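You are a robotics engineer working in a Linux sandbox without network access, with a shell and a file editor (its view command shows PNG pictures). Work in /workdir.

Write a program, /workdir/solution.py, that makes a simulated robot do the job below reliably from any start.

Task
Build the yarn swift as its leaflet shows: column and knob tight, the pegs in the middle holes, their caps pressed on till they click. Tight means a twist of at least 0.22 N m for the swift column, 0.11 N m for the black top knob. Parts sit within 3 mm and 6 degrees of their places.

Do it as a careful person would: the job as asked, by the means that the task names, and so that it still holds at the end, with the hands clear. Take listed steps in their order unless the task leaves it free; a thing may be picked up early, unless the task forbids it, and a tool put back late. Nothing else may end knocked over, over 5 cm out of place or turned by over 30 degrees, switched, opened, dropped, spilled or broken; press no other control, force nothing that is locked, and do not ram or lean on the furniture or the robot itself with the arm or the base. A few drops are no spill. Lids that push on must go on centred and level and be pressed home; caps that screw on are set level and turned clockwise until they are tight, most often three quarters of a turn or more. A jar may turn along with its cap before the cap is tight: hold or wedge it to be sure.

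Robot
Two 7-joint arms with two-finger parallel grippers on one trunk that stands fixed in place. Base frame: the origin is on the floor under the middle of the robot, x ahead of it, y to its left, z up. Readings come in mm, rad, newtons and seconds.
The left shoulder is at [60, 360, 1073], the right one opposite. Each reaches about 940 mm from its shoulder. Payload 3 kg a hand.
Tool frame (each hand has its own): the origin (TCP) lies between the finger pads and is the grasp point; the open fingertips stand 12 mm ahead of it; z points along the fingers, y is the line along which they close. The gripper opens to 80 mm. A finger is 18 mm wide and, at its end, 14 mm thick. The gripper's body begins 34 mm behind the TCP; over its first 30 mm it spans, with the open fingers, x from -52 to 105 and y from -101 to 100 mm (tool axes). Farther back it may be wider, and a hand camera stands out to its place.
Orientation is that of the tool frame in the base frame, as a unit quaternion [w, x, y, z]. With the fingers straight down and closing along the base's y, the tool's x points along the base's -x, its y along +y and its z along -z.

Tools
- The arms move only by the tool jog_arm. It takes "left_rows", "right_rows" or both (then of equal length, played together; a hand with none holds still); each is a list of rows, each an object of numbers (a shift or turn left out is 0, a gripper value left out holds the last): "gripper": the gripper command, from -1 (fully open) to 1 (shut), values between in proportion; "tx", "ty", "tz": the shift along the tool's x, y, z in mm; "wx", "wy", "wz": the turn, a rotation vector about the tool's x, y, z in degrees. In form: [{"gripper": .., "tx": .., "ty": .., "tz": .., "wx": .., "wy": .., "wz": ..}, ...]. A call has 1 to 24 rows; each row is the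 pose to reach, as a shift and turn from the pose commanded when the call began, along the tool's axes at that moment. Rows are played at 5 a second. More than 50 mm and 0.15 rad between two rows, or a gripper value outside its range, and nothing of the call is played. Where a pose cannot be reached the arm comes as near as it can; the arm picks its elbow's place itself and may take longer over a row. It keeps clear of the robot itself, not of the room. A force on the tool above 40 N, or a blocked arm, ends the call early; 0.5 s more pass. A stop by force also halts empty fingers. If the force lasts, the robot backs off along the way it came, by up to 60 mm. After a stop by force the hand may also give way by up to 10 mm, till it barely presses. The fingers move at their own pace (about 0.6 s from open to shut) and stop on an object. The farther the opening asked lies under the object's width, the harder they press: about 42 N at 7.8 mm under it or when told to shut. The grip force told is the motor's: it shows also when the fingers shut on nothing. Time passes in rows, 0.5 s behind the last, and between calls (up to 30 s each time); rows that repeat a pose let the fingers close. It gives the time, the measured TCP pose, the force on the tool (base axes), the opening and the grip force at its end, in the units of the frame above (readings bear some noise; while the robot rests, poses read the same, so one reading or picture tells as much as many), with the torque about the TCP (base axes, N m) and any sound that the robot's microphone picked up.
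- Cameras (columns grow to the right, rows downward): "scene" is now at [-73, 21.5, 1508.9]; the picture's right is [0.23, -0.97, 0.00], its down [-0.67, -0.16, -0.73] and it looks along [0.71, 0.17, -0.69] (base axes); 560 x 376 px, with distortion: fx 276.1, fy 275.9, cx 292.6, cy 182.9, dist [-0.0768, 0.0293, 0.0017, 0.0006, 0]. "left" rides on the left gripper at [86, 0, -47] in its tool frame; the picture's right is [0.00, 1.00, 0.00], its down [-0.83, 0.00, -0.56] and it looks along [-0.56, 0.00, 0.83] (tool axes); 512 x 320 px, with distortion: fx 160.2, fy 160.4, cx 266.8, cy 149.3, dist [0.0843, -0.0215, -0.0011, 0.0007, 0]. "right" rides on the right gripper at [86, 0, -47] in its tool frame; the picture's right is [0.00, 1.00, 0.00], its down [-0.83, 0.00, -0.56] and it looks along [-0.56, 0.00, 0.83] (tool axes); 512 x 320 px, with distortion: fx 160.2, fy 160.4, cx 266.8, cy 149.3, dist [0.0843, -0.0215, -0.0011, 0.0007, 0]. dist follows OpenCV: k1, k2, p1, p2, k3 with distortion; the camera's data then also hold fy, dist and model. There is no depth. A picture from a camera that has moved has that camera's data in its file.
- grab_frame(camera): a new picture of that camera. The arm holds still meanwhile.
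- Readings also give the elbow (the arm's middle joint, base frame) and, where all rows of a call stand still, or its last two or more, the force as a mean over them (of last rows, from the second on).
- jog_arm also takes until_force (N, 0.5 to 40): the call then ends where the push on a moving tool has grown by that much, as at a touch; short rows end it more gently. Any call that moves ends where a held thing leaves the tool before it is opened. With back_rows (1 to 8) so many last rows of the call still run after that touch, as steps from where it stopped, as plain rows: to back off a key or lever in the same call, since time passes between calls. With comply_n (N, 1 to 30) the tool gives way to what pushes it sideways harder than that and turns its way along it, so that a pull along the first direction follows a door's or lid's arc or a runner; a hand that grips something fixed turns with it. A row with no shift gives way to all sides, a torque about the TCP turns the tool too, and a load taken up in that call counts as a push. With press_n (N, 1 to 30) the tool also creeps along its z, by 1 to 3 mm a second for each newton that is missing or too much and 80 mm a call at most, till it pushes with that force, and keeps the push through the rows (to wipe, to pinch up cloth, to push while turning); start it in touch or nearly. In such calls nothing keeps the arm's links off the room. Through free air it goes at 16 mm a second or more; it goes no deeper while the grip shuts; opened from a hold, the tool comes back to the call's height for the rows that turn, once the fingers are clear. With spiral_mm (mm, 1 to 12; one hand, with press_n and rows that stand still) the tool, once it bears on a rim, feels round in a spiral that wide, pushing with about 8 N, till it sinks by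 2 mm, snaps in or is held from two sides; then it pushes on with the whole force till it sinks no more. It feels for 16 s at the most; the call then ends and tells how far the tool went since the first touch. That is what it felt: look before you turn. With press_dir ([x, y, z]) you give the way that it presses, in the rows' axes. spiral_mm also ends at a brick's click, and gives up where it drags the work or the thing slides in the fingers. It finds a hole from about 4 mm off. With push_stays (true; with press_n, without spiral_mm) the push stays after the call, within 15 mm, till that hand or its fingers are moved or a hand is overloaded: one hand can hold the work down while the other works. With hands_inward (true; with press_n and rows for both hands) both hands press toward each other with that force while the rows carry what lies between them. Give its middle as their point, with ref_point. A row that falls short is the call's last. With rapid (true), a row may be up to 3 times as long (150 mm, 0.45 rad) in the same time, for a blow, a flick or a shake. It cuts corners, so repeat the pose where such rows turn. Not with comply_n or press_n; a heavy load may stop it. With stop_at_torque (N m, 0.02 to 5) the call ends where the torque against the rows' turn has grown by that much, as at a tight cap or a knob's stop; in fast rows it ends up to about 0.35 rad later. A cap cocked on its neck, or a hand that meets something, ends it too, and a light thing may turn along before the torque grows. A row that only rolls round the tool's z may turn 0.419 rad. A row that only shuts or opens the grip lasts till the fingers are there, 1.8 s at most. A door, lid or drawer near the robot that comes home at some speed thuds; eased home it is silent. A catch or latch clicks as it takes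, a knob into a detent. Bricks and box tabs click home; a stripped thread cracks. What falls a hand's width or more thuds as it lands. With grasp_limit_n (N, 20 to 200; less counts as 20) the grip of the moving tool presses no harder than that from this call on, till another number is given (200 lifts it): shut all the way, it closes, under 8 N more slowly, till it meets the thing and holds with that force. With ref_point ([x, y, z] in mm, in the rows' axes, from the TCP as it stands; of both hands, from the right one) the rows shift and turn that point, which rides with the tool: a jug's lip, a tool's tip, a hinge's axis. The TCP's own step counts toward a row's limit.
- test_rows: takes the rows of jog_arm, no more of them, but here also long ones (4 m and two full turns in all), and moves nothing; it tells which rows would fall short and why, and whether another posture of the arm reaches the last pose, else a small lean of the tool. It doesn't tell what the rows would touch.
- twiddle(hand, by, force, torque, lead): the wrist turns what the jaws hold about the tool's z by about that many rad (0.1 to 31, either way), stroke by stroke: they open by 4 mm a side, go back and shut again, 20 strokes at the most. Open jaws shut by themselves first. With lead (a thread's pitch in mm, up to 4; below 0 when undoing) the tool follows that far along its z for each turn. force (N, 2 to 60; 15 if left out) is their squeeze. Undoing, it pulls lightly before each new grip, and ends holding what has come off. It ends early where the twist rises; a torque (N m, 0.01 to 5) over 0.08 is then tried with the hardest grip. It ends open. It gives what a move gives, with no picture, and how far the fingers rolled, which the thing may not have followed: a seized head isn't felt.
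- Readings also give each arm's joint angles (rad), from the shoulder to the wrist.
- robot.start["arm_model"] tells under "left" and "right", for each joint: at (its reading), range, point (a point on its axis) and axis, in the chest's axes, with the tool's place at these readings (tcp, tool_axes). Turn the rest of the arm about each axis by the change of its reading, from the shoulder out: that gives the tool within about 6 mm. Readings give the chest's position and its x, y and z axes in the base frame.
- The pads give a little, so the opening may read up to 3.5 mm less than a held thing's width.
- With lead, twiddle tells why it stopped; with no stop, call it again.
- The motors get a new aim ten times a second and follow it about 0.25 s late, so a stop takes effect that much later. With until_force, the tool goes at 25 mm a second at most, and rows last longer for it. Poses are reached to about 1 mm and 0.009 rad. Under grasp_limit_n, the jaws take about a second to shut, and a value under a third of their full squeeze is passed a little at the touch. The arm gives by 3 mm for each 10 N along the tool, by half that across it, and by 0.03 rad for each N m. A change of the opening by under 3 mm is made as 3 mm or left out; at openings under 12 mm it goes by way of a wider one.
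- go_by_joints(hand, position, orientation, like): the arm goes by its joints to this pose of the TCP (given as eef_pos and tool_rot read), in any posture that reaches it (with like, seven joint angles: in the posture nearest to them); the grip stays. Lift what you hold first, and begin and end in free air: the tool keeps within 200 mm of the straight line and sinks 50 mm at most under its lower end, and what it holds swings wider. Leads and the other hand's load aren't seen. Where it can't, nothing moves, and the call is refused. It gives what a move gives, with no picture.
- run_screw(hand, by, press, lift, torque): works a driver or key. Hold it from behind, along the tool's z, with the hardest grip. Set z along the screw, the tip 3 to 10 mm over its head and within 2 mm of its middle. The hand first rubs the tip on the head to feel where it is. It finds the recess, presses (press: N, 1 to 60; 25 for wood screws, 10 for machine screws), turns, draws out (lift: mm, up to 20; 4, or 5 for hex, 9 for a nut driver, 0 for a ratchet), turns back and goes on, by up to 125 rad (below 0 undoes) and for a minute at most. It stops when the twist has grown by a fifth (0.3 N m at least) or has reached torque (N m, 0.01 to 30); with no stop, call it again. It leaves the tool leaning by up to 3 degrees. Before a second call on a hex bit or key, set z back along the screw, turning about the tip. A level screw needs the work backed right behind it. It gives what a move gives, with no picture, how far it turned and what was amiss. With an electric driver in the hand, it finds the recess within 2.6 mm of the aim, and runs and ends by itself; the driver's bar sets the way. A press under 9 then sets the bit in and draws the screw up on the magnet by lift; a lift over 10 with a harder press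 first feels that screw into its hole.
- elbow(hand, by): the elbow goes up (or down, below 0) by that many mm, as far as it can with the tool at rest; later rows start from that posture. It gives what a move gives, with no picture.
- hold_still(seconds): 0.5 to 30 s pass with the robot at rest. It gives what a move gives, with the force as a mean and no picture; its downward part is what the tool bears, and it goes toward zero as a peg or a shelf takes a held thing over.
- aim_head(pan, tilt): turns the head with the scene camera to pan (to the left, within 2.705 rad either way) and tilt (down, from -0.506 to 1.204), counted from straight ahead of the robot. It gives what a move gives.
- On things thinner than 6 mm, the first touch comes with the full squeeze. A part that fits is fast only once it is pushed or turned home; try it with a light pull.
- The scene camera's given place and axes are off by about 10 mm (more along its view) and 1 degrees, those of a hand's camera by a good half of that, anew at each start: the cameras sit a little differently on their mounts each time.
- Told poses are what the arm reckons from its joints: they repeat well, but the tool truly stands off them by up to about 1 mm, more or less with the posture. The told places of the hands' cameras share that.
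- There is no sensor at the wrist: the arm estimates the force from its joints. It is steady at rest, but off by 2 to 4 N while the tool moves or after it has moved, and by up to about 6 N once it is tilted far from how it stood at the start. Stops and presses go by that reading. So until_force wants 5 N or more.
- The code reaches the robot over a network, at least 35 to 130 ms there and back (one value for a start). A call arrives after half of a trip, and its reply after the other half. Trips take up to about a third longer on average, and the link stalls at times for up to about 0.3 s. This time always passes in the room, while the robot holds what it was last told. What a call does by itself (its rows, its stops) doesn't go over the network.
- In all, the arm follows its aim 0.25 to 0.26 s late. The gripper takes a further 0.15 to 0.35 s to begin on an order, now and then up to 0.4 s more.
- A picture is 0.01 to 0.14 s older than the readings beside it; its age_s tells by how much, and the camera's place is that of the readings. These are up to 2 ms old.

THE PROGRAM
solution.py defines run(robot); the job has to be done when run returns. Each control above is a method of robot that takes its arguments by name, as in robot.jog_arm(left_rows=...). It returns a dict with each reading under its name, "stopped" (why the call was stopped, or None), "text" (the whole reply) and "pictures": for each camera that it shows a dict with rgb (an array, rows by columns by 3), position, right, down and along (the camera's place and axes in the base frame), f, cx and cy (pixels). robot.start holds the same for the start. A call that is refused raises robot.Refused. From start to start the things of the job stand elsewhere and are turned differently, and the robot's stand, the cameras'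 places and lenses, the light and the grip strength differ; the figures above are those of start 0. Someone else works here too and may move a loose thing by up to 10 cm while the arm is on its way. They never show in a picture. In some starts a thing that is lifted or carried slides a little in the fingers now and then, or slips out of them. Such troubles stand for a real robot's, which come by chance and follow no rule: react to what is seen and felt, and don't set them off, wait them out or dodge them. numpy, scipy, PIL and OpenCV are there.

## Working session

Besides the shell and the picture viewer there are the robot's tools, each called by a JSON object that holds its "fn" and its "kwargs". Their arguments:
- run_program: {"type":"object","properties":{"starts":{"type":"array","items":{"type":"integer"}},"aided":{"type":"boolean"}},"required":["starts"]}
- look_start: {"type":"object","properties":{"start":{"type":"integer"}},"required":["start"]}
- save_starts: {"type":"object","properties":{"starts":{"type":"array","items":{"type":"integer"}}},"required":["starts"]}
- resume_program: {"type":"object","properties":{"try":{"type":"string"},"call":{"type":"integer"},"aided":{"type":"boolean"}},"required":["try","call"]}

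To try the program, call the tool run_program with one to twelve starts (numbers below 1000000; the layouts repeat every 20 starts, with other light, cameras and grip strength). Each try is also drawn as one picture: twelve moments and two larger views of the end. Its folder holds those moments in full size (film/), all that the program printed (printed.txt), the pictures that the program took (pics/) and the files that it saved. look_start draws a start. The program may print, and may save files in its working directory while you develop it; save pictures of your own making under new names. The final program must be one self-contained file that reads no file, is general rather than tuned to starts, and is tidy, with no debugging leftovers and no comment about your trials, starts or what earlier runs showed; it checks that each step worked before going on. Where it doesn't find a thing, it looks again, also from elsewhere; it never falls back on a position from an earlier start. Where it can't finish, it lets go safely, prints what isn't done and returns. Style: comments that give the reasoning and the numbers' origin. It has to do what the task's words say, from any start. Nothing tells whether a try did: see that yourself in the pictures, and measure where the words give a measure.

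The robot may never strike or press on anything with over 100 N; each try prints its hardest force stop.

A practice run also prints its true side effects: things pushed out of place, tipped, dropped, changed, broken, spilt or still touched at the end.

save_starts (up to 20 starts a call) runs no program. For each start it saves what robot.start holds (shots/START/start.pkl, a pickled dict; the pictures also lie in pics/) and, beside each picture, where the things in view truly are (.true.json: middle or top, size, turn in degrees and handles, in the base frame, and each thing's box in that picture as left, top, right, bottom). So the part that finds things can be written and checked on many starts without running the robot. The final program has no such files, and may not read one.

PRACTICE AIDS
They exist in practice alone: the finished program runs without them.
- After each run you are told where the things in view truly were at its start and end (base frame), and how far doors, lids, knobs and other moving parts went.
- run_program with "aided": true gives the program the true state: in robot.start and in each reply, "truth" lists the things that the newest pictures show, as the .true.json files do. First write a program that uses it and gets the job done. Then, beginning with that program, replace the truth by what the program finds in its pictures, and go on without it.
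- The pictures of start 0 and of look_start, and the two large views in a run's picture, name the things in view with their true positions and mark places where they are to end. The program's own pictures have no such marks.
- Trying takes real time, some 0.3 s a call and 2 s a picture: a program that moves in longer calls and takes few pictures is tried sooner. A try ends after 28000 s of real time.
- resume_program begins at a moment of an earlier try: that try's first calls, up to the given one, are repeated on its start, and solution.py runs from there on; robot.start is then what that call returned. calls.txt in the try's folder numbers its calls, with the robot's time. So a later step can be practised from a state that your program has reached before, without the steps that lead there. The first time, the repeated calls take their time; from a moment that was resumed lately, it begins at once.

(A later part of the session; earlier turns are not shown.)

```bash
cd /workdir/src; cat m_build.py n_run.py j_swift.py
```

```text
# ---------------------------------------------------------------------------- the leaflet's steps

STROKE = 270 * DEG     # what is left of the last joint's range with room to spare at both ends
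WIDE = 44.0            # an opening that clears the column's and the knob's rims by 5 a side
RIM_HEIGHT = 52.0      # here the palm is 6 short of pressing on the spindle: 80 + 6 - 34


class Fitter(Handler):
    """Mounts the parts, and presses and screws them home."""

    def __init__(self, robot):
        super().__init__(robot)
        self.unfinished = []    # parts that are on the swift but not yet home

    def reach_for(self, poses, opening, *left_out, cost=0.0):
        """A hand that can take one of these poses, and the best one for it."""
        room = self.room(*left_out)
        for hand in self.busy_first():
            goal = room.best(hand, poses, opening, cost)
            if goal is not None:
                return hand, goal
        raise Trouble(f"no hand can get at the {left_out[0].kind.name}")

    def come_over(self, hand, goal, opening):
        """Brings the open hand to 24 mm over a pose at the swift."""
        goal = raised(goal, 24)
        if apart(hand.aim, goal) < 4:
            hand.move(raised(hand.aim, goal[2, 3] - hand.aim[2, 3]), step=10)
            if abs(hand.opening - opening) > 2:
                hand.grip(opening)
            hand.roll_to(goal)
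        else:
            self.go(hand, goal, self.room(), opening)

    def sweep(self, hand, part, height):
        """The longest clockwise turn that the hand can make over a part: its first pose and its
        angle."""
        poses = flat(*part.place[:2], 0, part.place[2]) @ TURNS @ tool_pose((0, 0, height), 0)
        poses = poses[np.argsort(-hand.side * hand.posture(poses).roll)]
        good = self.room(part).clear(hand, poses, WIDE)
        runs = [list(run) for ok, run in itertools.groupby(range(len(poses)), good.take) if ok]
        run = max(runs, key=len, default=[])
        if len(run) < 5:
            raise Trouble(f"there is no room to turn the {part.kind.name}")
        return poses[run[0]], min((len(run) - 1) * YAWS[1], STROKE)

    def wind_back(self, hand, part, height):
        """Brings the open fingers round a threaded part for a new stroke; returns its angle."""
        start, angle = self.sweep(hand, part, height)
        self.come_over(hand, start, WIDE)
        self.refit_swift([self.look(hand)])
        hand.move(shifted(start, (part.place - start[:3, 3]) * (1, 1, 0)), step=8)
        return angle

    def clutch(self, hand, part, width, limit):
        hand.grip(limit=limit)
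        if not -4 < hand.opening - width < 2:
            raise Trouble(f"the fingers closed to {hand.opening:.0f} mm on the {part.kind.name}")

    def run_down(self, hand, part, angle):
        """One stroke that screws the held part on, but leaves the last quarter turn."""
        pitch = THREADS[part.kind][0]
        advance = min(pitch * angle / math.tau, self.swift.rise[part.kind] - pitch / 4)
        self.swift.rise[part.kind] -= advance
        self.swift.settle()
        # A push of about 8 N makes the thread take, and keeps the feet from turning along.
        hand.glide(raised(hand.aim, -2.5), 2.5)
        hand.roll(math.tau * advance / pitch, advance)
        hand.grip(WIDE)

    def tighten_column(self, hand, column):
        """One stroke; returns whether the column is tight.  The bare feet would turn along too
        soon, so the palm presses on the spindle while the fingers hold the column's rim.  They
        slip on it at 0.23 to 0.37 N m, by the grip's strength, which spares the thread.  With
        its bias taken off, the arm's reading is good to 0.07 N m and tells that from free play."""
        angle, step, count = self.wind_back(hand, column, RIM_HEIGHT), 2 * DEG, 24
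        if not hand.press(29, 10):
            raise Trouble("the palm doesn't meet the column's spindle")
        self.clutch(hand, column, 34, 35)
        hand.roll(angle - count * step, step=0.2)
        twist = hand.mean_twist(step, count)
        hand.grip(WIDE)
        hand.move(raised(hand.aim, 20), step=5)
        hand.roll(-count * step)
        twist -= hand.mean_twist(step, count)
        print(f"The column takes a twist of {twist:.2f} N m.")
        return twist > 0.15

    def tighten_knob(self, hand, knob):
        """One stroke; returns whether the knob is tight.  It is turned by small steps till the
        feet follow, which takes about 0.27 N m through both threads."""
        def followed(views):
            self.refit_swift(views)
            return yaw_of(inv(self.swift.foot.pose) @ before) > 2.5 * DEG

        angle, step = self.wind_back(hand, knob, KNOB.grip_height), 8 * DEG
        before = self.swift.foot.pose
        self.clutch(hand, knob, KNOB.grip_width, 30)
        for _ in range(int(angle / step)):
            hand.roll(step, THREADS[KNOB][0] * step / math.tau)
            if followed([self.look(hand)]):
                break
        hand.grip(WIDE)
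        return followed(self.withdraw(hand, knob))

    def screw_home(self, part):
        kind = part.kind
        hand, _ = self.reach_for(part.pose @ grips(kind), WIDE, part)
        while self.swift.rise[kind] > 0.3 * THREADS[kind][0]:
            angle = self.wind_back(hand, part, kind.grip_height)
            self.clutch(hand, part, kind.grip_width, 20)
            self.run_down(hand, part, angle)
        self.swift.rise[kind] = 0.0
        self.swift.settle()
        tighten = self.tighten_column if kind is COLUMN else self.tighten_knob
        if not any(tighten(hand, part) for _ in range(6)):
            raise Trouble(f"the {kind.name} doesn't get tight")

    def presses_flush(self, bar):
        """The wide open fingers, one on each half of a bar, push it level and down, and shift it
        to and fro if it catches.  Returns whether it got flush."""
        poses = bar.pose @ TURNS[6::12] @ tool_pose((0, 0, bar.kind.size[2] + 13), 0)
        hand, flush = self.reach_for(poses, 80, bar)
        self.come_over(hand, flush, 80)
        for _ in range(4):
            hand.glide(raised(flush, -4.5), 3, until_force=TOUCH)
            if hand.pose[2, 3] < flush[2, 3] + 0.5:
                return True
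            caught = raised(flush, hand.pose[2, 3] - 4 - flush[2, 3])
            hand.play([caught @ pose((0, y, 0)) for y in (0, 2, 2, -2, -2, 0, 0)])
        return False

    def lower_anew(self, bar):
        """A bar that has rolled onto one edge of the notch only wedges under a push.  The fingers
        shut on what stands out of it, which levels it, lift it free and let it down again."""
        poses = bar.pose @ TURNS[::12] @ tool_pose((0, 0, bar.kind.size[2] + 13), 0)
        opening = bar.kind.grip_width + 16
        hand, low = self.reach_for(poses, opening, bar)
        self.come_over(hand, low, opening)
        hand.glide(low, 5, until_force=TOUCH)
        hand.grip()
        if hand.holds(bar.kind):
            hand.move(raised(low, 7), step=3)
            self.feel_in(hand, raised(low, 5), [2.5, 5], CIRCLES)
        hand.grip(opening)

    def lap_home(self, bar):
        """A lapping bar is let go half way down, and may catch there."""
        for _ in range(3):
            if self.presses_flush(bar):
                return
            self.lower_anew(bar)
        raise Trouble(f"the {bar.kind.name} doesn't go flush")

    def click_on(self, hand, cap):
        """Pushes the held cap down till it snaps, at 14 to 18 N.  The arms rock down by 9 mm
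        under that and must be level again when the fingers open, or the peg is thrown up."""
        hand.press(26, 12)
        self.swift.settle()
        rest = holding(hand, cap.pose, hand.aim)
        hand.glide(raised(rest, min(hand.pose[2, 3] + 9 - rest[2, 3], 0)), 2)

    def press_cap(self, cap):
        """Presses a cap that hasn't clicked with the shut fingers' tips."""
        self.swift.settle()
        poses = cap.pose @ TURNS @ tool_pose((0, 0, CAP.size[2] + 12 + 10), 0)
        hand, over = self.reach_for(poses, 0, cap)
        self.come_over(hand, over, 0)
        hand.move(over, step=8)
        pressed = hand.press(27, 10 + 14)
        hand.glide(raised(over, 2), 1.5)
        if not pressed:
            raise Trouble("the fingers found nothing to press at a cap")

    def swing_back(self, hand):
        """Turns the arms back into place by the peg or cap that the hand holds."""
        askew, centre = self.swift.askew(), self.swift.foot.place
        angles = np.linspace(0, -askew, 2 + int(abs(askew) / (2 * DEG)))
        way = [pose(swung(hand.aim, centre, angle)[:3, 3], hand.aim[:3, :3]) for angle in angles]
        room = self.room(*self.swift.built())
        if abs(askew) > 2 * DEG and room.clear(hand, np.array(way), hand.opening + 16).all():
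            hand.move(*way[1:])
            arm = self.swift.part(PALE_ARM)
            put(self.swift.poses_if(arm, swung(arm.pose, centre, -askew)))

    def set_straight(self, peg):
        """Shuts the fingers round where a peg should stand, which rights it if it is wedged, and
        turns the arms back by it."""
        lean, riders = unit(peg.pose[:3, 2] * (1, 1, 0)), self.swift.with_riders(peg)
        top = [part for part in riders if part.present][-1]
        self.swift.settle()
        poses = top.pose @ grips(top.kind)
        hand, goal = self.reach_for(poses, 76, *riders, cost=8 * np.abs(poses[:, :3, 0] @ lean))
        self.go(hand, raised(goal, 45), self.room(), 76)
        if not hand.glide(goal, 5, until_force=TOUCH):
            raise Trouble("the fingers met something at a peg")
        self.clutch(hand, top, top.kind.grip_width, 20)
        self.swing_back(hand)
        hand.grip(top.kind.grip_width + 16)

    def mount(self, move):
        hand, seat, kind = move.hand, move.target, move.thing.kind
        near, angle = self.sweep(hand, seat, kind.grip_height) if kind in THREADS else (move.end, 0)
        self.take(move)
        if kind is STUDDED_FOOT:
            return self.refit_swift(self.set_down(move), seat)
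        clicks = hand.clicks
        self.insert(hand, seat, near)
        if kind is CAP and hand.clicks == clicks:
            self.click_on(hand, seat)
        self.put_down(hand, seat)
        if kind in (CROSS_FOOT, DARK_ARM, *THREADS) or kind is CAP and hand.clicks == clicks:
            self.unfinished.append(seat)
        if kind in THREADS:
            self.swift.rise[kind] = math.prod(THREADS[kind])
            return self.run_down(hand, seat, angle)
        if kind in (PEG, CAP):
            self.swing_back(hand)
        hand.grip(move.opening)
        if seat not in self.unfinished:
            self.refit_swift(self.withdraw(hand, seat), seat)

    def finish(self, part):
        """Whatever it takes to get a part home that is on its seat."""
        work = {CROSS_FOOT: self.lap_home, DARK_ARM: self.lap_home, COLUMN: self.screw_home,
                KNOB: self.screw_home, PEG: self.set_straight, CAP: self.press_cap}.get(part.kind)
        if work and part.present:
            work(part)
            self.refit_swift(self.withdraw(self.busy, part), part)
        self.unfinished.remove(part)


# ---------------------------------------------------------------------------- the whole job

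MOST_STEPS, MOST_TROUBLES = 120, 14    # a job that goes smoothly takes about 30 steps


class Builder(Fitter):
    """Decides on each next step, and takes stock anew after any trouble."""

    def __init__(self, robot):
        super().__init__(robot)
        self.move = None         # the one under way
        self.unsure = False      # whether things may no longer be where they are thought to be
        self.straightened = []   # pegs, once for each time
        self.done = False

    def prepare(self):
        self.survey()
        rack = [thing for thing in self.things if thing.kind is RACK]
        loose = [thing for thing in self.things if thing.kind is not RACK]
        self.swift = Swift(choose_site(self.bench, self.hands, rack, loose))

    def next_move(self):
        self.swift.settle()
        loose, seats = self.loose(), self.swift.empty_seats()
        if all(thing.kind is not seats[0].kind for thing in loose):
            raise Trouble(f"the {seats[0].kind.name} is nowhere to be seen")
        fixed = [thing for thing in self.things if thing not in loose]
        for _ in range(2):
            move = Plan(self.bench, self.hands, fixed, loose, seats).next_move()
            if move:
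                return move
            for hand in self.hands:
                hand.mishaps.clear()
        raise Trouble(f"no hand can get the {seats[0].kind.name} to its seat")

    def make(self, move):
        self.move = move
        try:
            {"mount": self.mount, "carry": self.carry, "drag": self.drag}[move.how](move)
        except Changed:
            pass
        except Trouble:
            move.hand.mishaps += [move.start, move.end]
            raise

    def straighten(self, pegs):
        """Puts one of these pegs down for setting straight, unless that was done thrice."""
        peg = min(pegs, key=self.straightened.count, default=None)
        if peg is not None and self.straightened.count(peg) < 3:
            self.straightened.append(peg)
            self.unfinished.append(peg)

    def inspect(self):
        """The last look, from all round."""
        swift = self.swift
        self.refit_swift(self.look_near(swift.foot.place), *swift.outermost())
        pegs = [part for part in swift.parts if part.kind is PEG]
        self.straighten(swift.leaning or pegs * (abs(swift.askew()) > 3.5 * DEG))
        self.done = not self.unfinished

    def free_hand(self):
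        """Puts back what the hand still holds, and lifts it clear of whatever has happened."""
        hand, move = self.busy, self.move
        if hand is None:
            return
        if hand.error(hand.aim) > 15:
            hand.aim = hand.pose.copy()
        if hand.keeps_load():
            hand.retreat(40)
            self.set_down(replace(move, target=move.thing, end=move.start, release=np.eye(4)), True)
        else:
            self.forgotten += [move.thing] if hand.load else []
            hand.load = None
            hand.grip(min(hand.opening + 10, 80))
        hand.retreat(max(TABLE_Z + 200 - hand.aim[2, 3], 0))

    def check_swift(self, views):
        swift, foot = self.swift, self.swift.foot
        swift.fit(views, self.scene())
        if Evidence(views, foot, self.scene()).denies() and len(swift.built()) > 1:
            starts = [swift.poses_if(foot, guess.pose @ turn) for turn in TURNS[:7:6]
                      for guess in guesses(views, self.bench, STUDDED_FOOT, 3)]
            best_fit(views, [swift.parts], self.scene(), LYING_FLAT, [FROM_AFAR], [{}, *starts])
            swift.fit(views, self.scene())
        for part in swift.outermost():
            if Evidence(views, part, self.scene()).denies():
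                self.forget(part)

    def seek(self, views, kind):
        """Searches for a part that may lie anyhow, and looks closely at the likeliest place."""
        empty = self.swift.empty_seats()
        seats = [seat for seat in empty if seat.kind is kind is empty[0].kind is not STUDDED_FOOT]
        hints = [raised(seat.pose, height) for seat in seats for height in (0, *ENTRIES[kind])]
        hints += [thing.pose for thing in self.forgotten if thing.kind is kind]
        guess, _ = find_fallen(views, self.bench, kind, self.scene(), hints)
        if guess is None:
            return
        self.things.append(guess)    # the hand has to keep clear of it meanwhile
        try:
            views += self.look_near(guess.middle)
        finally:
            self.things.remove(guess)
        thing, evidence = find_fallen(views, self.bench, kind, self.scene(), hints + [guess.pose])
        if evidence.score < 0.25 or evidence.seen < 12:
            return
        for seat in seats:
            off = inv(seat.pose) @ thing.pose
            height = max(ENTRIES[kind][1], 0) + (7.5 if kind is PEG else 2.5)
            if math.hypot(*off[:2, 3]) < 4 and -3 < off[2, 3] < height and tilt_of(off) < 0.35:
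                if kind is PALE_ARM:
                    put(self.swift.poses_if(seat, seat.pose @ flat(0, 0, yaw_of(off), 0)))
                seat.present = True
                self.things.append(seat)
                self.unfinished += [seat] * (seat not in self.unfinished)
                return
        if not thing.racked:
            tidy_pose(thing)
            nudge(nearest_views(views, thing), thing, self.scene())
        self.things.append(thing)

    def take_stock(self):
        """Looks the bench over, and searches for whatever isn't where it was."""
        views = [view for hand in self.busy_first() for view in self.overview(hand)]
        if self.swift.built():
            self.check_swift(views)
        for thing in self.loose():
            evidence = self.fit_loose(nearest_views(views, thing), thing, [FROM_NEAR])
            if evidence.seen > 8 and evidence.score < 0.2:
                self.forget(thing)
        for more in self.more_views():
            views += more
            for kind in self.missing(KIT):
                self.seek(views, kind)
            if not self.missing(KIT):
                break
        self.forgotten = []

    def step(self):
        if self.unsure or self.forgotten:
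            self.free_hand()
            if self.swift:
                self.take_stock()
            self.unsure = False
        elif self.swift is None:
            self.prepare()
        elif self.unfinished:
            self.finish(self.unfinished[0])
        elif self.swift.empty_seats():
            self.make(self.next_move())
            self.straighten(self.swift.leaning)
        else:
            self.inspect()

    def build(self):
        troubles = 0
        for _ in range(MOST_STEPS):
            try:
                self.step()
            except (Trouble, self.robot.Refused) as trouble:
                print(f"Trouble: {trouble}.")
                troubles, self.unsure = troubles + 1, True
            if self.done or troubles > MOST_TROUBLES:
                return

    def leave(self):
        """Takes the hands away, empty."""
        try:
            if not self.done:
                self.free_hand()
            self.park(self.busy and self.unseen_room())
        except (Trouble, self.robot.Refused) as trouble:
            print(f"The hand could not be taken all the way back: {trouble}.")

    def report(self):
        if self.swift is None:
            return "Not done: the swift wasn't begun."
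        swift = self.swift
        faults = [f"the {part.kind.name} isn't on" for part in swift.empty_seats()]
        faults += [f"the {part.kind.name} isn't home" for part in self.unfinished]
        faults += ["a peg leans"] * len(swift.leaning)
        if self.done and not faults:
            return "The yarn swift is built."
        return "Not done: " + ("; ".join(faults) or "the last check") + "."


def run(robot):
    builder = Builder(robot)
    try:
        builder.build()
    finally:
        builder.leave()
        print(builder.report())


# ---------------------------------------------------------------------------- the swift

# What each part sits on, and how far it can shift and turn there: the holes and notches are
# about 0.8 wider than what goes in them, and the arms spin and rock on the ring.
BEARERS = {CROSS_FOOT: [STUDDED_FOOT], COLUMN: [STUDDED_FOOT], RING: [COLUMN], PALE_ARM: [COLUMN],
           DARK_ARM: [PALE_ARM], WASHER: [COLUMN], KNOB: [COLUMN], PEG: [PALE_ARM, DARK_ARM],
           CAP: [PEG]}
PLAY = {kind: np.array([0.3, 0.3, 0.2, 0, 0, 0]) for kind in ORDER} | {
    STUDDED_FOOT: np.array([4, 4, 0.3, 0, 0, 3 * DEG]),
    CROSS_FOOT: np.array([0.3, 0.3, 0.2, 0, 0, DEG]),
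    PALE_ARM: np.array([0.3, 0.3, 0.3, DEG, DEG, 4 * DEG]),
    DARK_ARM: np.array([0.2, 0.2, 0.2, 0, 0.5 * DEG, DEG]),
    PEG: np.array([0.3, 0.3, 0.3, 2 * DEG, 2 * DEG, 0])}
# The threads' pitches, and the turns from where a part first rests on its thread to its seat.
THREADS = {COLUMN: (1.25, 4.0), KNOB: (1.0, 6.0)}


class Swift:
    """All seats of the swift, filled or not, each riding on the part that bears it."""

    def __init__(self, site):
        self.site, self.parts = site, seats_at(site)
        self.foot, self.bearer, self.offset = self.parts[0], {}, {}
        for part in self.parts[1:]:
            offsets = {other: apply(inv(other.pose), part.place) for other in self.parts
                       if other.kind in BEARERS[part.kind]}
            bearer = min(offsets, key=lambda other: np.abs(offsets[other][:2]) @ (1, 2))
            self.bearer[part], self.offset[part] = bearer, offsets[bearer]
        self.rise = {kind: math.prod(thread) for kind, thread in THREADS.items()}    # left to screw
        self.leaning = []    # pegs that the last fit saw wedged in their holes

    def part(self, kind):
        return next(part for part in self.parts if part.kind is kind)

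    def built(self):
        return [part for part in self.parts if part.present]

    def empty_seats(self):
        return [part for part in self.parts if not part.present]

    def with_riders(self, part):
        return [part] + [rider for other in self.parts if self.bearer.get(other) is part
                         for rider in self.with_riders(other)]

    def outermost(self):
        """The parts that nothing holds down yet."""
        built = self.built()
        return [part for part in built if part.kind in (PEG, built[-1].kind)
                and not any(rider.present for rider in self.with_riders(part)[1:])]

    def poses_if(self, part, new_pose):
        """Where a part and its riders would be if it moved."""
        change = new_pose @ inv(part.pose)
        return {rider: change @ rider.pose for rider in self.with_riders(part)}

    def settle(self):
        """Puts each part upright in the middle of its play; only turns are kept."""
        base = self.foot.pose if self.foot.present else self.site
        put(self.poses_if(self.foot, flat(*base[:2, 3], yaw_of(base))))
        for part, bearer in self.bearer.items():
            offset = self.offset[part] + part.present * self.rise.get(part.kind, 0) * UP
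            turn = rot(UP * yaw_of(inv(bearer.pose) @ part.pose))
            put(self.poses_if(part, bearer.pose @ pose(offset, turn)))

    def likeliest_turn(self, views, scene, bars, movers, most):
        """The poses of some parts after that turn about the column, of up to so many degrees,
        which lays the bars best on their colours."""
        known, rated = {part: part.pose for part in movers}, []
        for angle in np.arange(-most, most + 1, 3) * DEG:
            poses = {part: swung(m, self.foot.place, angle) for part, m in known.items()}
            put(poses)
            rated.append((sum(tint(views, bar, scene) for bar in bars) - 0.1 * abs(angle), poses))
        put(known)
        return max(rated, key=lambda item: item[0])[1]

    def fit(self, views, scene):
        """Corrects all poses.  Feet or arms that the pictures hardly bear out have probably
        turned, and such a peg probably leans."""
        def doubted(part, least=0.42):
            return Evidence(views, part, scene).denies(least)

        self.settle()
        built, schedules = self.built(), (FROM_NEAR, FROM_AFAR)
        groups, play = [self.with_riders(p) for p in built], [PLAY[p.kind] for p in built]
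        best_fit(views, groups, scene, play, schedules)
        feet, arms = self.parts[:2], [self.part(PALE_ARM), self.part(DARK_ARM)]
        for bars, movers, most in ((feet, feet, 45), (arms, self.with_riders(arms[0]), 180)):
            bars = [bar for bar in bars if bar.present]
            if any(map(doubted, bars)):
                turned = self.likeliest_turn(views, scene, bars, movers, most)
                best_fit(views, groups, scene, play, schedules, ({}, turned))
        pegs = [part for part in built if part.kind is PEG]
        for peg in pegs:
            if doubted(peg, 0.5):
                # A peg pivots in the mouth of its hole, 12 over its bottom, and rises as it leans.
                leans = [pose(12 * UP, rot(lean * DEG * heading(way))) @ pose((lean / 3 - 12) * UP)
                         for lean in (7, 14) for way in YAWS[::3]]
                best_fit(views, [self.with_riders(peg)], scene, PLAY[PEG] * (3, 3, 5, 2, 2, 0),
                         [FROM_NEAR], [{}] + [self.poses_if(peg, peg.pose @ m) for m in leans])
        self.leaning = [peg for peg in pegs if tilt_of(peg.pose) > 5 * DEG
                        and Evidence(views, peg, scene).edges > 0.4]

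    def askew(self):
        """How far the arms are turned: while parts are still to come, from where room was
        planned for them, and in the end from lying along the feet."""
        wanted = self.site if self.empty_seats() else self.foot.pose
        return wrap(yaw_of(self.part(PALE_ARM).pose) - yaw_of(wanted), math.pi / 2)
```

```bash
cd /workdir/src; cat g_arm.py h_room.py
```

```text
# ---------------------------------------------------------------------------- the arms

DOWN = np.diag([-1.0, 1.0, -1.0])
# From the arm model: shoulder to elbow, elbow to wrist, wrist to the tool's axis, along that
# axis to the TCP, and the angle between the elbow-wrist line and the forearm's own axis.
UPPER_ARM, FOREARM, WRIST_OFFSET, TOOL_LENGTH, FOREARM_KINK = 326.6, 392.8, 88.0, 207.0, 0.211
ROLL_MIDDLE, ROLL_HALF_RANGE = -0.785, 2.862
ROW_TURN, ROW_ROLL = 0.14, 0.40    # just under jog_arm's limits for one row


def tool_pose(position, yaw, tilt=0.0):
    """Fingers down with the camera facing along `yaw`; a positive tilt raises the camera."""
    return pose(position, rot(UP * yaw) @ rot((0, tilt, 0)) @ DOWN)


def yaw_and_lean(m):
    """A tool's orientation as a turn about the vertical and then a lean (rotation vector)."""
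    axis = cross(-UP, m[:3, 2])
    lean = unit(axis) * math.atan2(np.linalg.norm(axis), -m[2, 2])
    level = rot(-lean) @ m[:3, :3]
    return math.atan2(-level[1, 0], -level[0, 0]), lean


@dataclass
class Posture:
    wrist: np.ndarray
    elbow: np.ndarray
    wrist_axis: np.ndarray
    slack: np.ndarray    # how far the arm is from being stretched
    bend: np.ndarray
    roll: np.ndarray     # from the middle of the last joint's range

    def possible(self, slack):
        """Whether the joints keep within their ranges, which for the bend is -0.58 to 3.12."""
        return ((self.slack > slack) & (self.slack < 480) & (self.bend > -0.52) & (self.bend < 2.8)
                & (np.abs(self.roll) < ROLL_HALF_RANGE - 0.2))


class Hand:
    """One arm: what it can reach, its readings and its elementary moves."""

    def __init__(self, robot, name):
        self.robot, self.name = robot, name
        self.side = 1 if name == "left" else -1
        self.shoulder = np.array([60.0, 360.0 * self.side, 1073.0])
        self.mount = NOMINAL_MOUNT.copy()
        self.load = None               # the part that it holds, posed in the tool's frame
        self.mishaps = []              # the tool's poses in moves that went wrong
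        self.clicks = 0                # how many it has heard
        self.read(robot.start)
        self.aim = self.pose.copy()    # the commanded pose, from which jog_arm's rows count

    def posture(self, poses):
        """Wrist and elbow places, the wrist's axis, its bend and the last joint's roll, with
        the elbow up."""
        x, z = poses[..., :3, 0], poses[..., :3, 2]
        flange = poses[..., :3, 3] - TOOL_LENGTH * z - self.shoulder
        offset = in_plane = unit(cross(z, cross(UP, unit(flange * (1, 1, 0)))))
        for _ in range(3):
            wrist = flange - WRIST_OFFSET * offset
            span, along = np.linalg.norm(wrist, axis=-1, keepdims=True), unit(wrist)
            up = unit(UP - along[..., 2:] * along)
            angle = np.arccos(np.clip((FOREARM ** 2 + span ** 2 - UPPER_ARM ** 2)
                                      / (2 * FOREARM * span), -1, 1))
            axis = np.cos(angle + FOREARM_KINK) * along - np.sin(angle + FOREARM_KINK) * up
            across = axis - dot(axis, z) * z
            sign = np.where(dot(across, in_plane) < 0, -1, 1)
            offset = unit(sign * across + 0.1 * in_plane)
        elbow = wrist - FOREARM * (np.cos(angle) * along - np.sin(angle) * up)
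        bend = sign * np.arccos(np.clip(dot(axis, z), -1, 1))
        roll = self.side * np.arctan2(dot(cross(offset, x), z), -dot(offset, x))
        return Posture(wrist + self.shoulder, elbow + self.shoulder, cross(offset, z),
                       UPPER_ARM + FOREARM - span[..., 0], bend[..., 0],
                       wrap(roll[..., 0] - ROLL_MIDDLE))

    def suits(self, poses):
        """Which poses are fit to be planned: the last joint of a leaning hand winds on as it is
        lifted, and a pose that went wrong twice is not tried again."""
        good = np.abs(self.posture(raised(poses, 170)).roll) < ROLL_HALF_RANGE - 0.22
        near = [(np.linalg.norm(poses[:, :3, 3] - m[:3, 3], axis=1) < 8)
                & (np.einsum("nij,ij->n", poses[:, :3, :3], m[:3, :3]) > 2.9) for m in self.mishaps]
        return good & (sum(near) < 2)

    def bearing(self, point):
        return math.atan2(point[1] - self.shoulder[1], point[0] - self.shoulder[0])

    def between(self, start, end, step, step_turn=ROW_TURN):
        """Poses along a straight move that eases in and out.  The hand turns the way round
        that its last joint allows."""
        (yaw, lean), (end_yaw, end_lean) = yaw_and_lean(start), yaw_and_lean(end)
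        rolls = self.posture(np.array([start, end])).roll
        expected = (self.side * (rolls[1] - rolls[0])
                    + wrap(self.bearing(end[:3, 3]) - self.bearing(start[:3, 3])))
        turn = expected + wrap(end_yaw - yaw - expected)
        shift = end[:3, 3] - start[:3, 3]
        rows = max(np.linalg.norm(shift) / step,
                   math.hypot(turn, np.linalg.norm(end_lean - lean)) / step_turn)
        steps = [1.0] if rows <= 0.5 else [0.5] + [1.0] * math.ceil(rows - 1) + [0.5]
        return [pose(start[:3, 3] + f * shift,
                     rot(lean + f * (end_lean - lean)) @ rot(UP * (yaw + f * turn)) @ DOWN)
                for f in np.cumsum(steps) / sum(steps)]

    def read(self, reply):
        w, *xyz = reply[self.name + "_tool_rot"]
        self.pose = pose(reply[self.name + "_eef_pos"], Rotation.from_quat([*xyz, w]).as_matrix())
        self.opening = reply[self.name + "_opening"]
        self.force = np.array(reply[self.name + "_ft_force"], float)
        self.twist = reply[self.name + "_wrist_torque"][2]
        self.elbow = np.array(reply[self.name + "_elbow"], float)
        self.stopped, sounds = reply["stopped"], reply["text"].partition("heard:")[2]
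        self.clicks += "snap" in sounds or "click" in sounds

    def send(self, rows, **options):
        self.read(self.robot.jog_arm(**{self.name + "_rows": rows}, **options))

    def play(self, poses, width=None, **options):
        """Goes through the poses; False if the robot stopped on the way."""
        while poses:
            # 21 rows keep the turn of one call under half a revolution.
            batch, poses = poses[:21], poses[21:]
            rows = []
            for step in inv(self.aim) @ np.array(batch):
                values = [*step[:3, 3], *rotvec(step) / DEG]
                rows.append(dict(zip(("tx", "ty", "tz", "wx", "wy", "wz"), map(float, values))))
            if width is not None:
                rows[0]["gripper"] = 1 - width / 40
            self.send(rows, **options)
            self.aim = self.pose.copy() if self.stopped else batch[-1]
            if self.stopped:
                return False
        return True

    def error(self, goal):
        """Distance from a pose, with a degree counted as a millimetre."""
        off = inv(goal) @ self.pose
        return max(np.linalg.norm(off[:3, 3]), np.linalg.norm(rotvec(off)) / DEG)

    def move(self, *goals, step=40.0, width=None, **options):
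        """A move through free air by straight legs; raises Trouble if it doesn't get there."""
        poses = []
        for start, end in zip((self.aim, *goals), goals):
            # The arm lags behind its aim; a row's rest at each corner keeps it from cutting across.
            if not np.allclose(start, end, atol=1e-3) or not poses:
                poses += poses[-1:] + self.between(start, end, step)
        for _ in range(3):
            if not self.play(poses, width, **options):
                raise Trouble(f"the {self.name} hand was stopped: {self.stopped}")
            if self.error(goals[-1]) < 2.0:
                # The arm rests within half a millimetre of its aim, either way, so leaning the
                # reckoned aim toward the readings averages both the scatter and the drift out.
                off = inv(self.aim) @ self.pose
                self.aim = self.aim @ pose(0.3 * off[:3, 3], rot(0.3 * rotvec(off)))
                return
            self.aim = self.pose.copy()
            poses = self.between(self.aim, goals[-1], min(step, 15.0))
            poses.append(poses[-1])
        raise Trouble(f"the {self.name} hand fell short by {self.error(goals[-1]):.0f} mm")

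    def glide(self, goal, step, **options):
        """A slow, straight move that may end against something."""
        return self.play(self.between(self.aim, goal, step) + [goal], **options)

    def retreat(self, height):
        """Goes up as well as it can, wherever a trouble has left it."""
        self.glide(drawn_in(self, raised(self.aim, height)), 12)
        if self.error(self.aim) > 2:
            self.aim = self.pose.copy()

    def lag(self):
        """How far the hand is held up over its aim."""
        return self.pose[2, 3] - self.aim[2, 3]

    def roll(self, angle, advance=0.0, step=ROW_ROLL):
        """Turns about the tool's axis (clockwise from above) and advances along it."""
        count = max(math.ceil(abs(angle) / step), 1)
        self.send([{"wz": angle / DEG * k / count, "tz": advance * k / count}
                   for k in range(1, count + 1)])
        self.aim = self.aim @ pose((0, 0, advance), rot(UP * angle))
        if self.stopped:
            self.aim = self.pose.copy()
            raise Trouble(f"the {self.name} hand was stopped: {self.stopped}")

    def roll_to(self, goal):
        """Goes to an upright pose that differs from the present one mostly by a roll."""
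        rolls = self.posture(np.array([self.aim, goal])).roll
        self.roll(self.side * (rolls[0] - rolls[1]))
        self.move(goal, step=5)

    def press(self, force, depth):
        """Sinks by small steps till it pushes that hard or hears a click; False if it sinks by
        more than `depth` instead.  The arm gives 0.3 mm per N or more."""
        free, floor, clicks = self.force[2], self.pose[2, 3] - depth, self.clicks
        for _ in range(20):
            missing = force - (self.force[2] - free)
            if missing < 2 or self.clicks > clicks:
                return True
            step = np.clip(0.3 * missing, 1, 2.5)
            if self.pose[2, 3] < floor or not self.glide(raised(self.aim, -step), 6):
                break
        return False

    def mean_twist(self, step, count):
        """Rolls on by steps and averages the torque: each move leaves its reading off anew, by
        about 0.1 N m."""
        twists = []
        for _ in range(count):
            self.roll(step)
            twists.append(self.twist)
        return float(np.mean(twists))

    def raise_elbow(self):
        """The arm lets its elbow wander; reach and clearances are reckoned with it up."""
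        if math.dist(self.elbow, self.posture(self.pose).elbow) > 55:
            self.read(self.robot.elbow(hand=self.name, by=200))

    def holds(self, kind):
        """The pads give, so a held part reads up to 3.5 mm narrower than it is."""
        return -4 < self.opening - kind.grip_width < 2

    def keeps_load(self):
        """Whether the load is still there, if only by its thinnest end, which is 6 wide."""
        return self.load is not None and 3 < self.opening < self.load.kind.grip_width + 6

    def check_load(self):
        if not self.keeps_load():
            raise Trouble(f"the {self.load.kind.name} slipped out of the fingers")

    def load_points(self):
        """Points over its load's bottom and top, in the tool's frame."""
        if self.load is None:
            return None
        kind = self.load.kind
        return apply(self.load.pose, np.vstack([ground(kind, 0, z) for z in (0, kind.size[2])]))

    def grip(self, width=0.0, limit=200.0):
        self.send([{"gripper": 1 - width / 40}], grasp_limit_n=limit)

    def look(self):
        return View(self.robot.grab_frame(camera=self.name)["pictures"][self.name], self)


# ---------------------------------------------------------------------------- keeping clear

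# Points on the gripper in the tool's frame: palm, its far corners, the plug on one side, and
# the camera with its bracket on the other.  The wrist and forearm are taken as balls.
BODY_POINTS = np.vstack([box_points((-21, -7, 7, 21), np.linspace(-101, 101, 17), (-34,)),
                         box_points((-24, 24), np.linspace(-101, 101, 13), (-70, -105)),
                         box_points((-30, 30), (60, 93), (-145,)),
                         box_points((-53, -38), (-16, 0, 16), (-45, -77)),
                         box_points((36, 52), (-12, 0, 12), (-55,)),
                         box_points((66, 80, 95, 110), (-15, 0, 15), (-31, -68))])
FINGER_GAP, BODY_GAP, BALL = 1.5, 5.0, 53.0    # the least that is kept; a ball's radius is 50
# The next table holds another kit.  Its nearest tall parts (x, y, radius; up to 115 high) and its
# leaflet, measured in the bench's frame:
NEXT_KIT = ((107, 727, 20), (197, 714, 20), (278, 724, 13))
NEXT_LEAFLET = pose((306, 946, 0), rot((0, 7 * DEG, 0)))
CELL, MAP_X, MAP_Y = 2.5, (-250.0, 600.0), (-350.0, 950.0)


@functools.lru_cache
def finger_points(opening):
    half = opening / 2
    one = np.vstack([box_points((-9, -3, 3, 9), (half, half + 7, half + 14), (12,)),
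                     box_points((-10, 0, 10), (half, half + 16), (0, -8)),
                     box_points((-11, 0, 11), (half + 22,), (-16,)),
                     box_points((-11, 0, 11), (half + 27,), (-26,))])
    return np.vstack([one, one * (1, -1, 1)])


class Bench:
    """The bench with what stands fixed round it, as height maps for fingers, body and balls:
    each obstacle is widened by the gap to be kept, plus a margin."""

    def __init__(self, frame, leaflet, margin):
        self.frame, self.leaflet, self.margin = frame, leaflet, margin
        grid = plane_grid(np.eye(4), MAP_X, MAP_Y, CELL)
        x, y = grid[..., 0], grid[..., 1]
        self.maps = np.zeros((3, *x.shape), np.float32)
        for height, gap in zip(self.maps, np.add((FINGER_GAP, BODY_GAP, BALL), 2 * margin)):
            height[y > TABLE_WIDTH + 20 - gap] = 30
            height[y > TABLE_WIDTH + 85 - gap] = 70
            for post_x, post_y, radius in NEXT_KIT:
                height[np.hypot(x - post_x, y - post_y) < radius + gap] = 120
            for sheet in (inv(frame) @ leaflet.pose, NEXT_LEAFLET):
                local = apply(inv(flat(*sheet[:2, 3], yaw_of(sheet), 0)), grid)
                beside = np.maximum(np.abs(local[..., 1]) - LEAFLET.size[1] / 2, 0)
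                back = local[..., 0] + 2 + np.sqrt(np.maximum(gap ** 2 - beside ** 2, 0))
                face = np.minimum(back / math.tan(max(tilt_of(sheet) - DEG, DEG)), 310)
                np.maximum(height, face * (beside < gap), out=height)
            height[x > TABLE_DEPTH + 5 - gap] = 2000    # the wall
        self.maps[2] += BALL

    def tight(self):
        return Bench(self.frame, self.leaflet, 0.0)


@functools.lru_cache(maxsize=200)
def relief(kind, pose_bytes, margin):
    """The three height maps of a part at a pose in the bench's frame, and the window of the
    bench's maps that they belong in."""
    pieces, m = [], np.frombuffer(pose_bytes).reshape(4, 4)
    for low, high, is_round in kind.shape.solids:
        corners = apply(m, box_points(*zip(low, high)))
        upright = is_round and tilt_of(m) < 0.2
        outline = corners.mean(0, keepdims=True) if upright else corners
        pieces.append((corners[:, 2].max(), (outline[:, :2] - (MAP_X[0], MAP_Y[0])) / CELL,
                       upright * (high[0] - low[0]) / 2 + margin))
    spread, pad = np.vstack([outline for _, outline, _ in pieces]), (BALL + margin + 20) / CELL
    size = np.diff([MAP_X, MAP_Y])[:, 0] / CELL
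    first = np.clip(spread.min(0) - pad, 0, size - 1).astype(int)
    last = np.clip(spread.max(0) + pad, 1, size).astype(int)
    maps = np.zeros((3, *(last - first)), np.float32)
    # A ball's underside is followed in steps.
    rings = (0, 18, 30, 39, 46, 50, BALL)
    ball = [(outer, math.sqrt(BALL ** 2 - inner ** 2)) for inner, outer in zip(rings, rings[1:])]
    for height, steps in zip(maps, ([(FINGER_GAP, 0)], [(BODY_GAP, 0)], ball)):
        grown = [(top + up, outline, (radius + gap) / CELL)
                 for top, outline, radius in pieces for gap, up in steps]
        for top, outline, radius in sorted(grown, key=lambda piece: piece[0]):
            cells = ((outline - first)[:, ::-1] * 16).astype(np.int32)
            if len(cells) == 1:
                cv2.circle(height, cells[0].tolist(), int(radius * 16), top, -1, shift=4)
            else:
                hull = cv2.convexHull(cells)
                cv2.fillConvexPoly(height, hull, top, shift=4)
                cv2.polylines(height, [hull], True, top, max(round(2 * radius), 1), shift=4)
    return maps, (slice(None), *map(slice, first, last))


class Room:
    """The bench with some things on it.  Nothing is taken to overhang, so whatever is clear at
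    a pose is also clear all the way up from it."""

    def __init__(self, bench, things, berth=0.0):
        self.bench, self.things = bench, things
        self.into, self.maps = inv(bench.frame), bench.maps.copy()
        for thing in things:
            maps, window = relief(thing.kind, (self.into @ thing.pose).tobytes(),
                                  bench.margin + berth)
            np.maximum(self.maps[window], maps, out=self.maps[window])

    def headroom(self, points, layer):
        """Least height of each row of points (in the bench's frame) over what is under them."""
        height = self.maps[layer]
        i, j = ((points[..., k] * (1 / CELL) + (0.5 - low / CELL)).astype(np.int32).clip(0, n - 1)
                for k, low, n in zip((0, 1), (MAP_X[0], MAP_Y[0]), height.shape))
        return (points[..., 2] - height.take(i * height.shape[1] + j)).min(-1)

    def riding(self, poses, points, layer):
        """The same for points that ride on each of some poses."""
        m = (self.into @ poses)[:, :3].astype(np.float32)
        spread = m.reshape(-1, 4) @ np.vstack([points.T, np.ones(len(points))]).astype(np.float32)
        return self.headroom(spread.reshape(-1, 3, len(points)).transpose(0, 2, 1), layer)

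    def clear(self, hand, poses, opening, slack=4.0, above=0.0, load=None):
        """Which tool poses a hand can take with that much room left under it and under the
        points of its load."""
        arm = hand.posture(poses)
        good = arm.possible(slack)
        # The wrist's housing and the forearm's bridge stand out to the arm's left.
        back = unit(arm.elbow - arm.wrist)
        balls = [arm.wrist + a * arm.wrist_axis + b * back
                 for a, b in ((-10, 0), (30, 0), (75, 0), (60, 80), (60, 160), (0, 260))]
        balls += [poses[:, :3, 3] - z * poses[:, :3, 2] for z in (160, 210, 260)]
        good &= self.headroom(apply(self.into, np.stack(balls, 1)), 2) > above
        for points, layer, least in ((finger_points(opening), 0, above),
                                     (BODY_POINTS, 1, above + 5), (load, 1, above)):
            if points is not None and good.any():
                good[good] = self.riding(poses[good], points, layer) > least
        return good

    def usable(self, hand, poses, opening, slack=4.0):
        """Which poses are clear and also fit to be planned."""
        good = self.clear(hand, poses, opening, slack)
        good[good] = hand.suits(poses[good])
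        return good

    def best(self, hand, poses, opening, cost=0.0):
        """The usable pose among a round of turns that is farthest from blocked ones, or None."""
        good = self.usable(hand, poses, opening)
        if not good.any():
            return None
        cost = cost + cramped(good, 2) + 0.2 * np.abs(hand.posture(poses).roll)
        return poses[np.argmin(np.where(good, cost, np.inf))]

    def route(self, hand, goal, opening):
        """Corners of a way for the hand: up, across as low as is clear, and down.  The arm strays
        a little at speed, so whatever stands within 20 mm of the way is passed over.  If the
        leaflet or the arm's reach forbids a straight way, it bends toward the front of the
        bench; so it does, without the margin, to get into a tight corner."""
        start, load = hand.aim, hand.load_points()
        levels = max(min(start[2, 3], goal[2, 3]), TABLE_Z + 50) + np.arange(0, 330, 22)
        front = -self.bench.frame[:3, 0]
        for bench, backs in ((self.bench, (0, 50, 100, 160, 240)), (self.bench.tight, (100, 50))):
            room = Room(bench, self.things, 20.0)
            for back, level in itertools.product(backs, levels):
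                ends = [drawn_in(hand, raised(m, max(level - m[2, 3], 0))) for m in (start, goal)]
                bends = [shifted(m, back * front) for m in ends]
                for used in (bends, bends[:1], bends[1:]) if back else [[]]:
                    corners = [ends[0], *used, ends[1]]
                    way = [m for leg in zip(corners, corners[1:])
                           for m in hand.between(*leg, 12, 0.07)]
                    if room.clear(hand, np.array(ends[:1] + way), opening, 2.0, 18.0, load).all():
                        return corners + [goal]
        raise Trouble(f"no clear way for the {hand.name} hand")


def cramped(good, span):
    """For each pose of a round of turns, how near the blocked ones are."""
    return sum(~np.roll(good, k, -1) / abs(k) for k in range(-span, span + 1) if k)


def drawn_in(hand, m, slack=5.0):
    """The pose, pulled toward the shoulder as far as it takes to reach it."""
    for _ in range(3):
        short = max(slack - hand.posture(m).slack, 0)
        m = shifted(m, -1.05 * short * heading(hand.bearing(m[:3, 3])))
    return m
```

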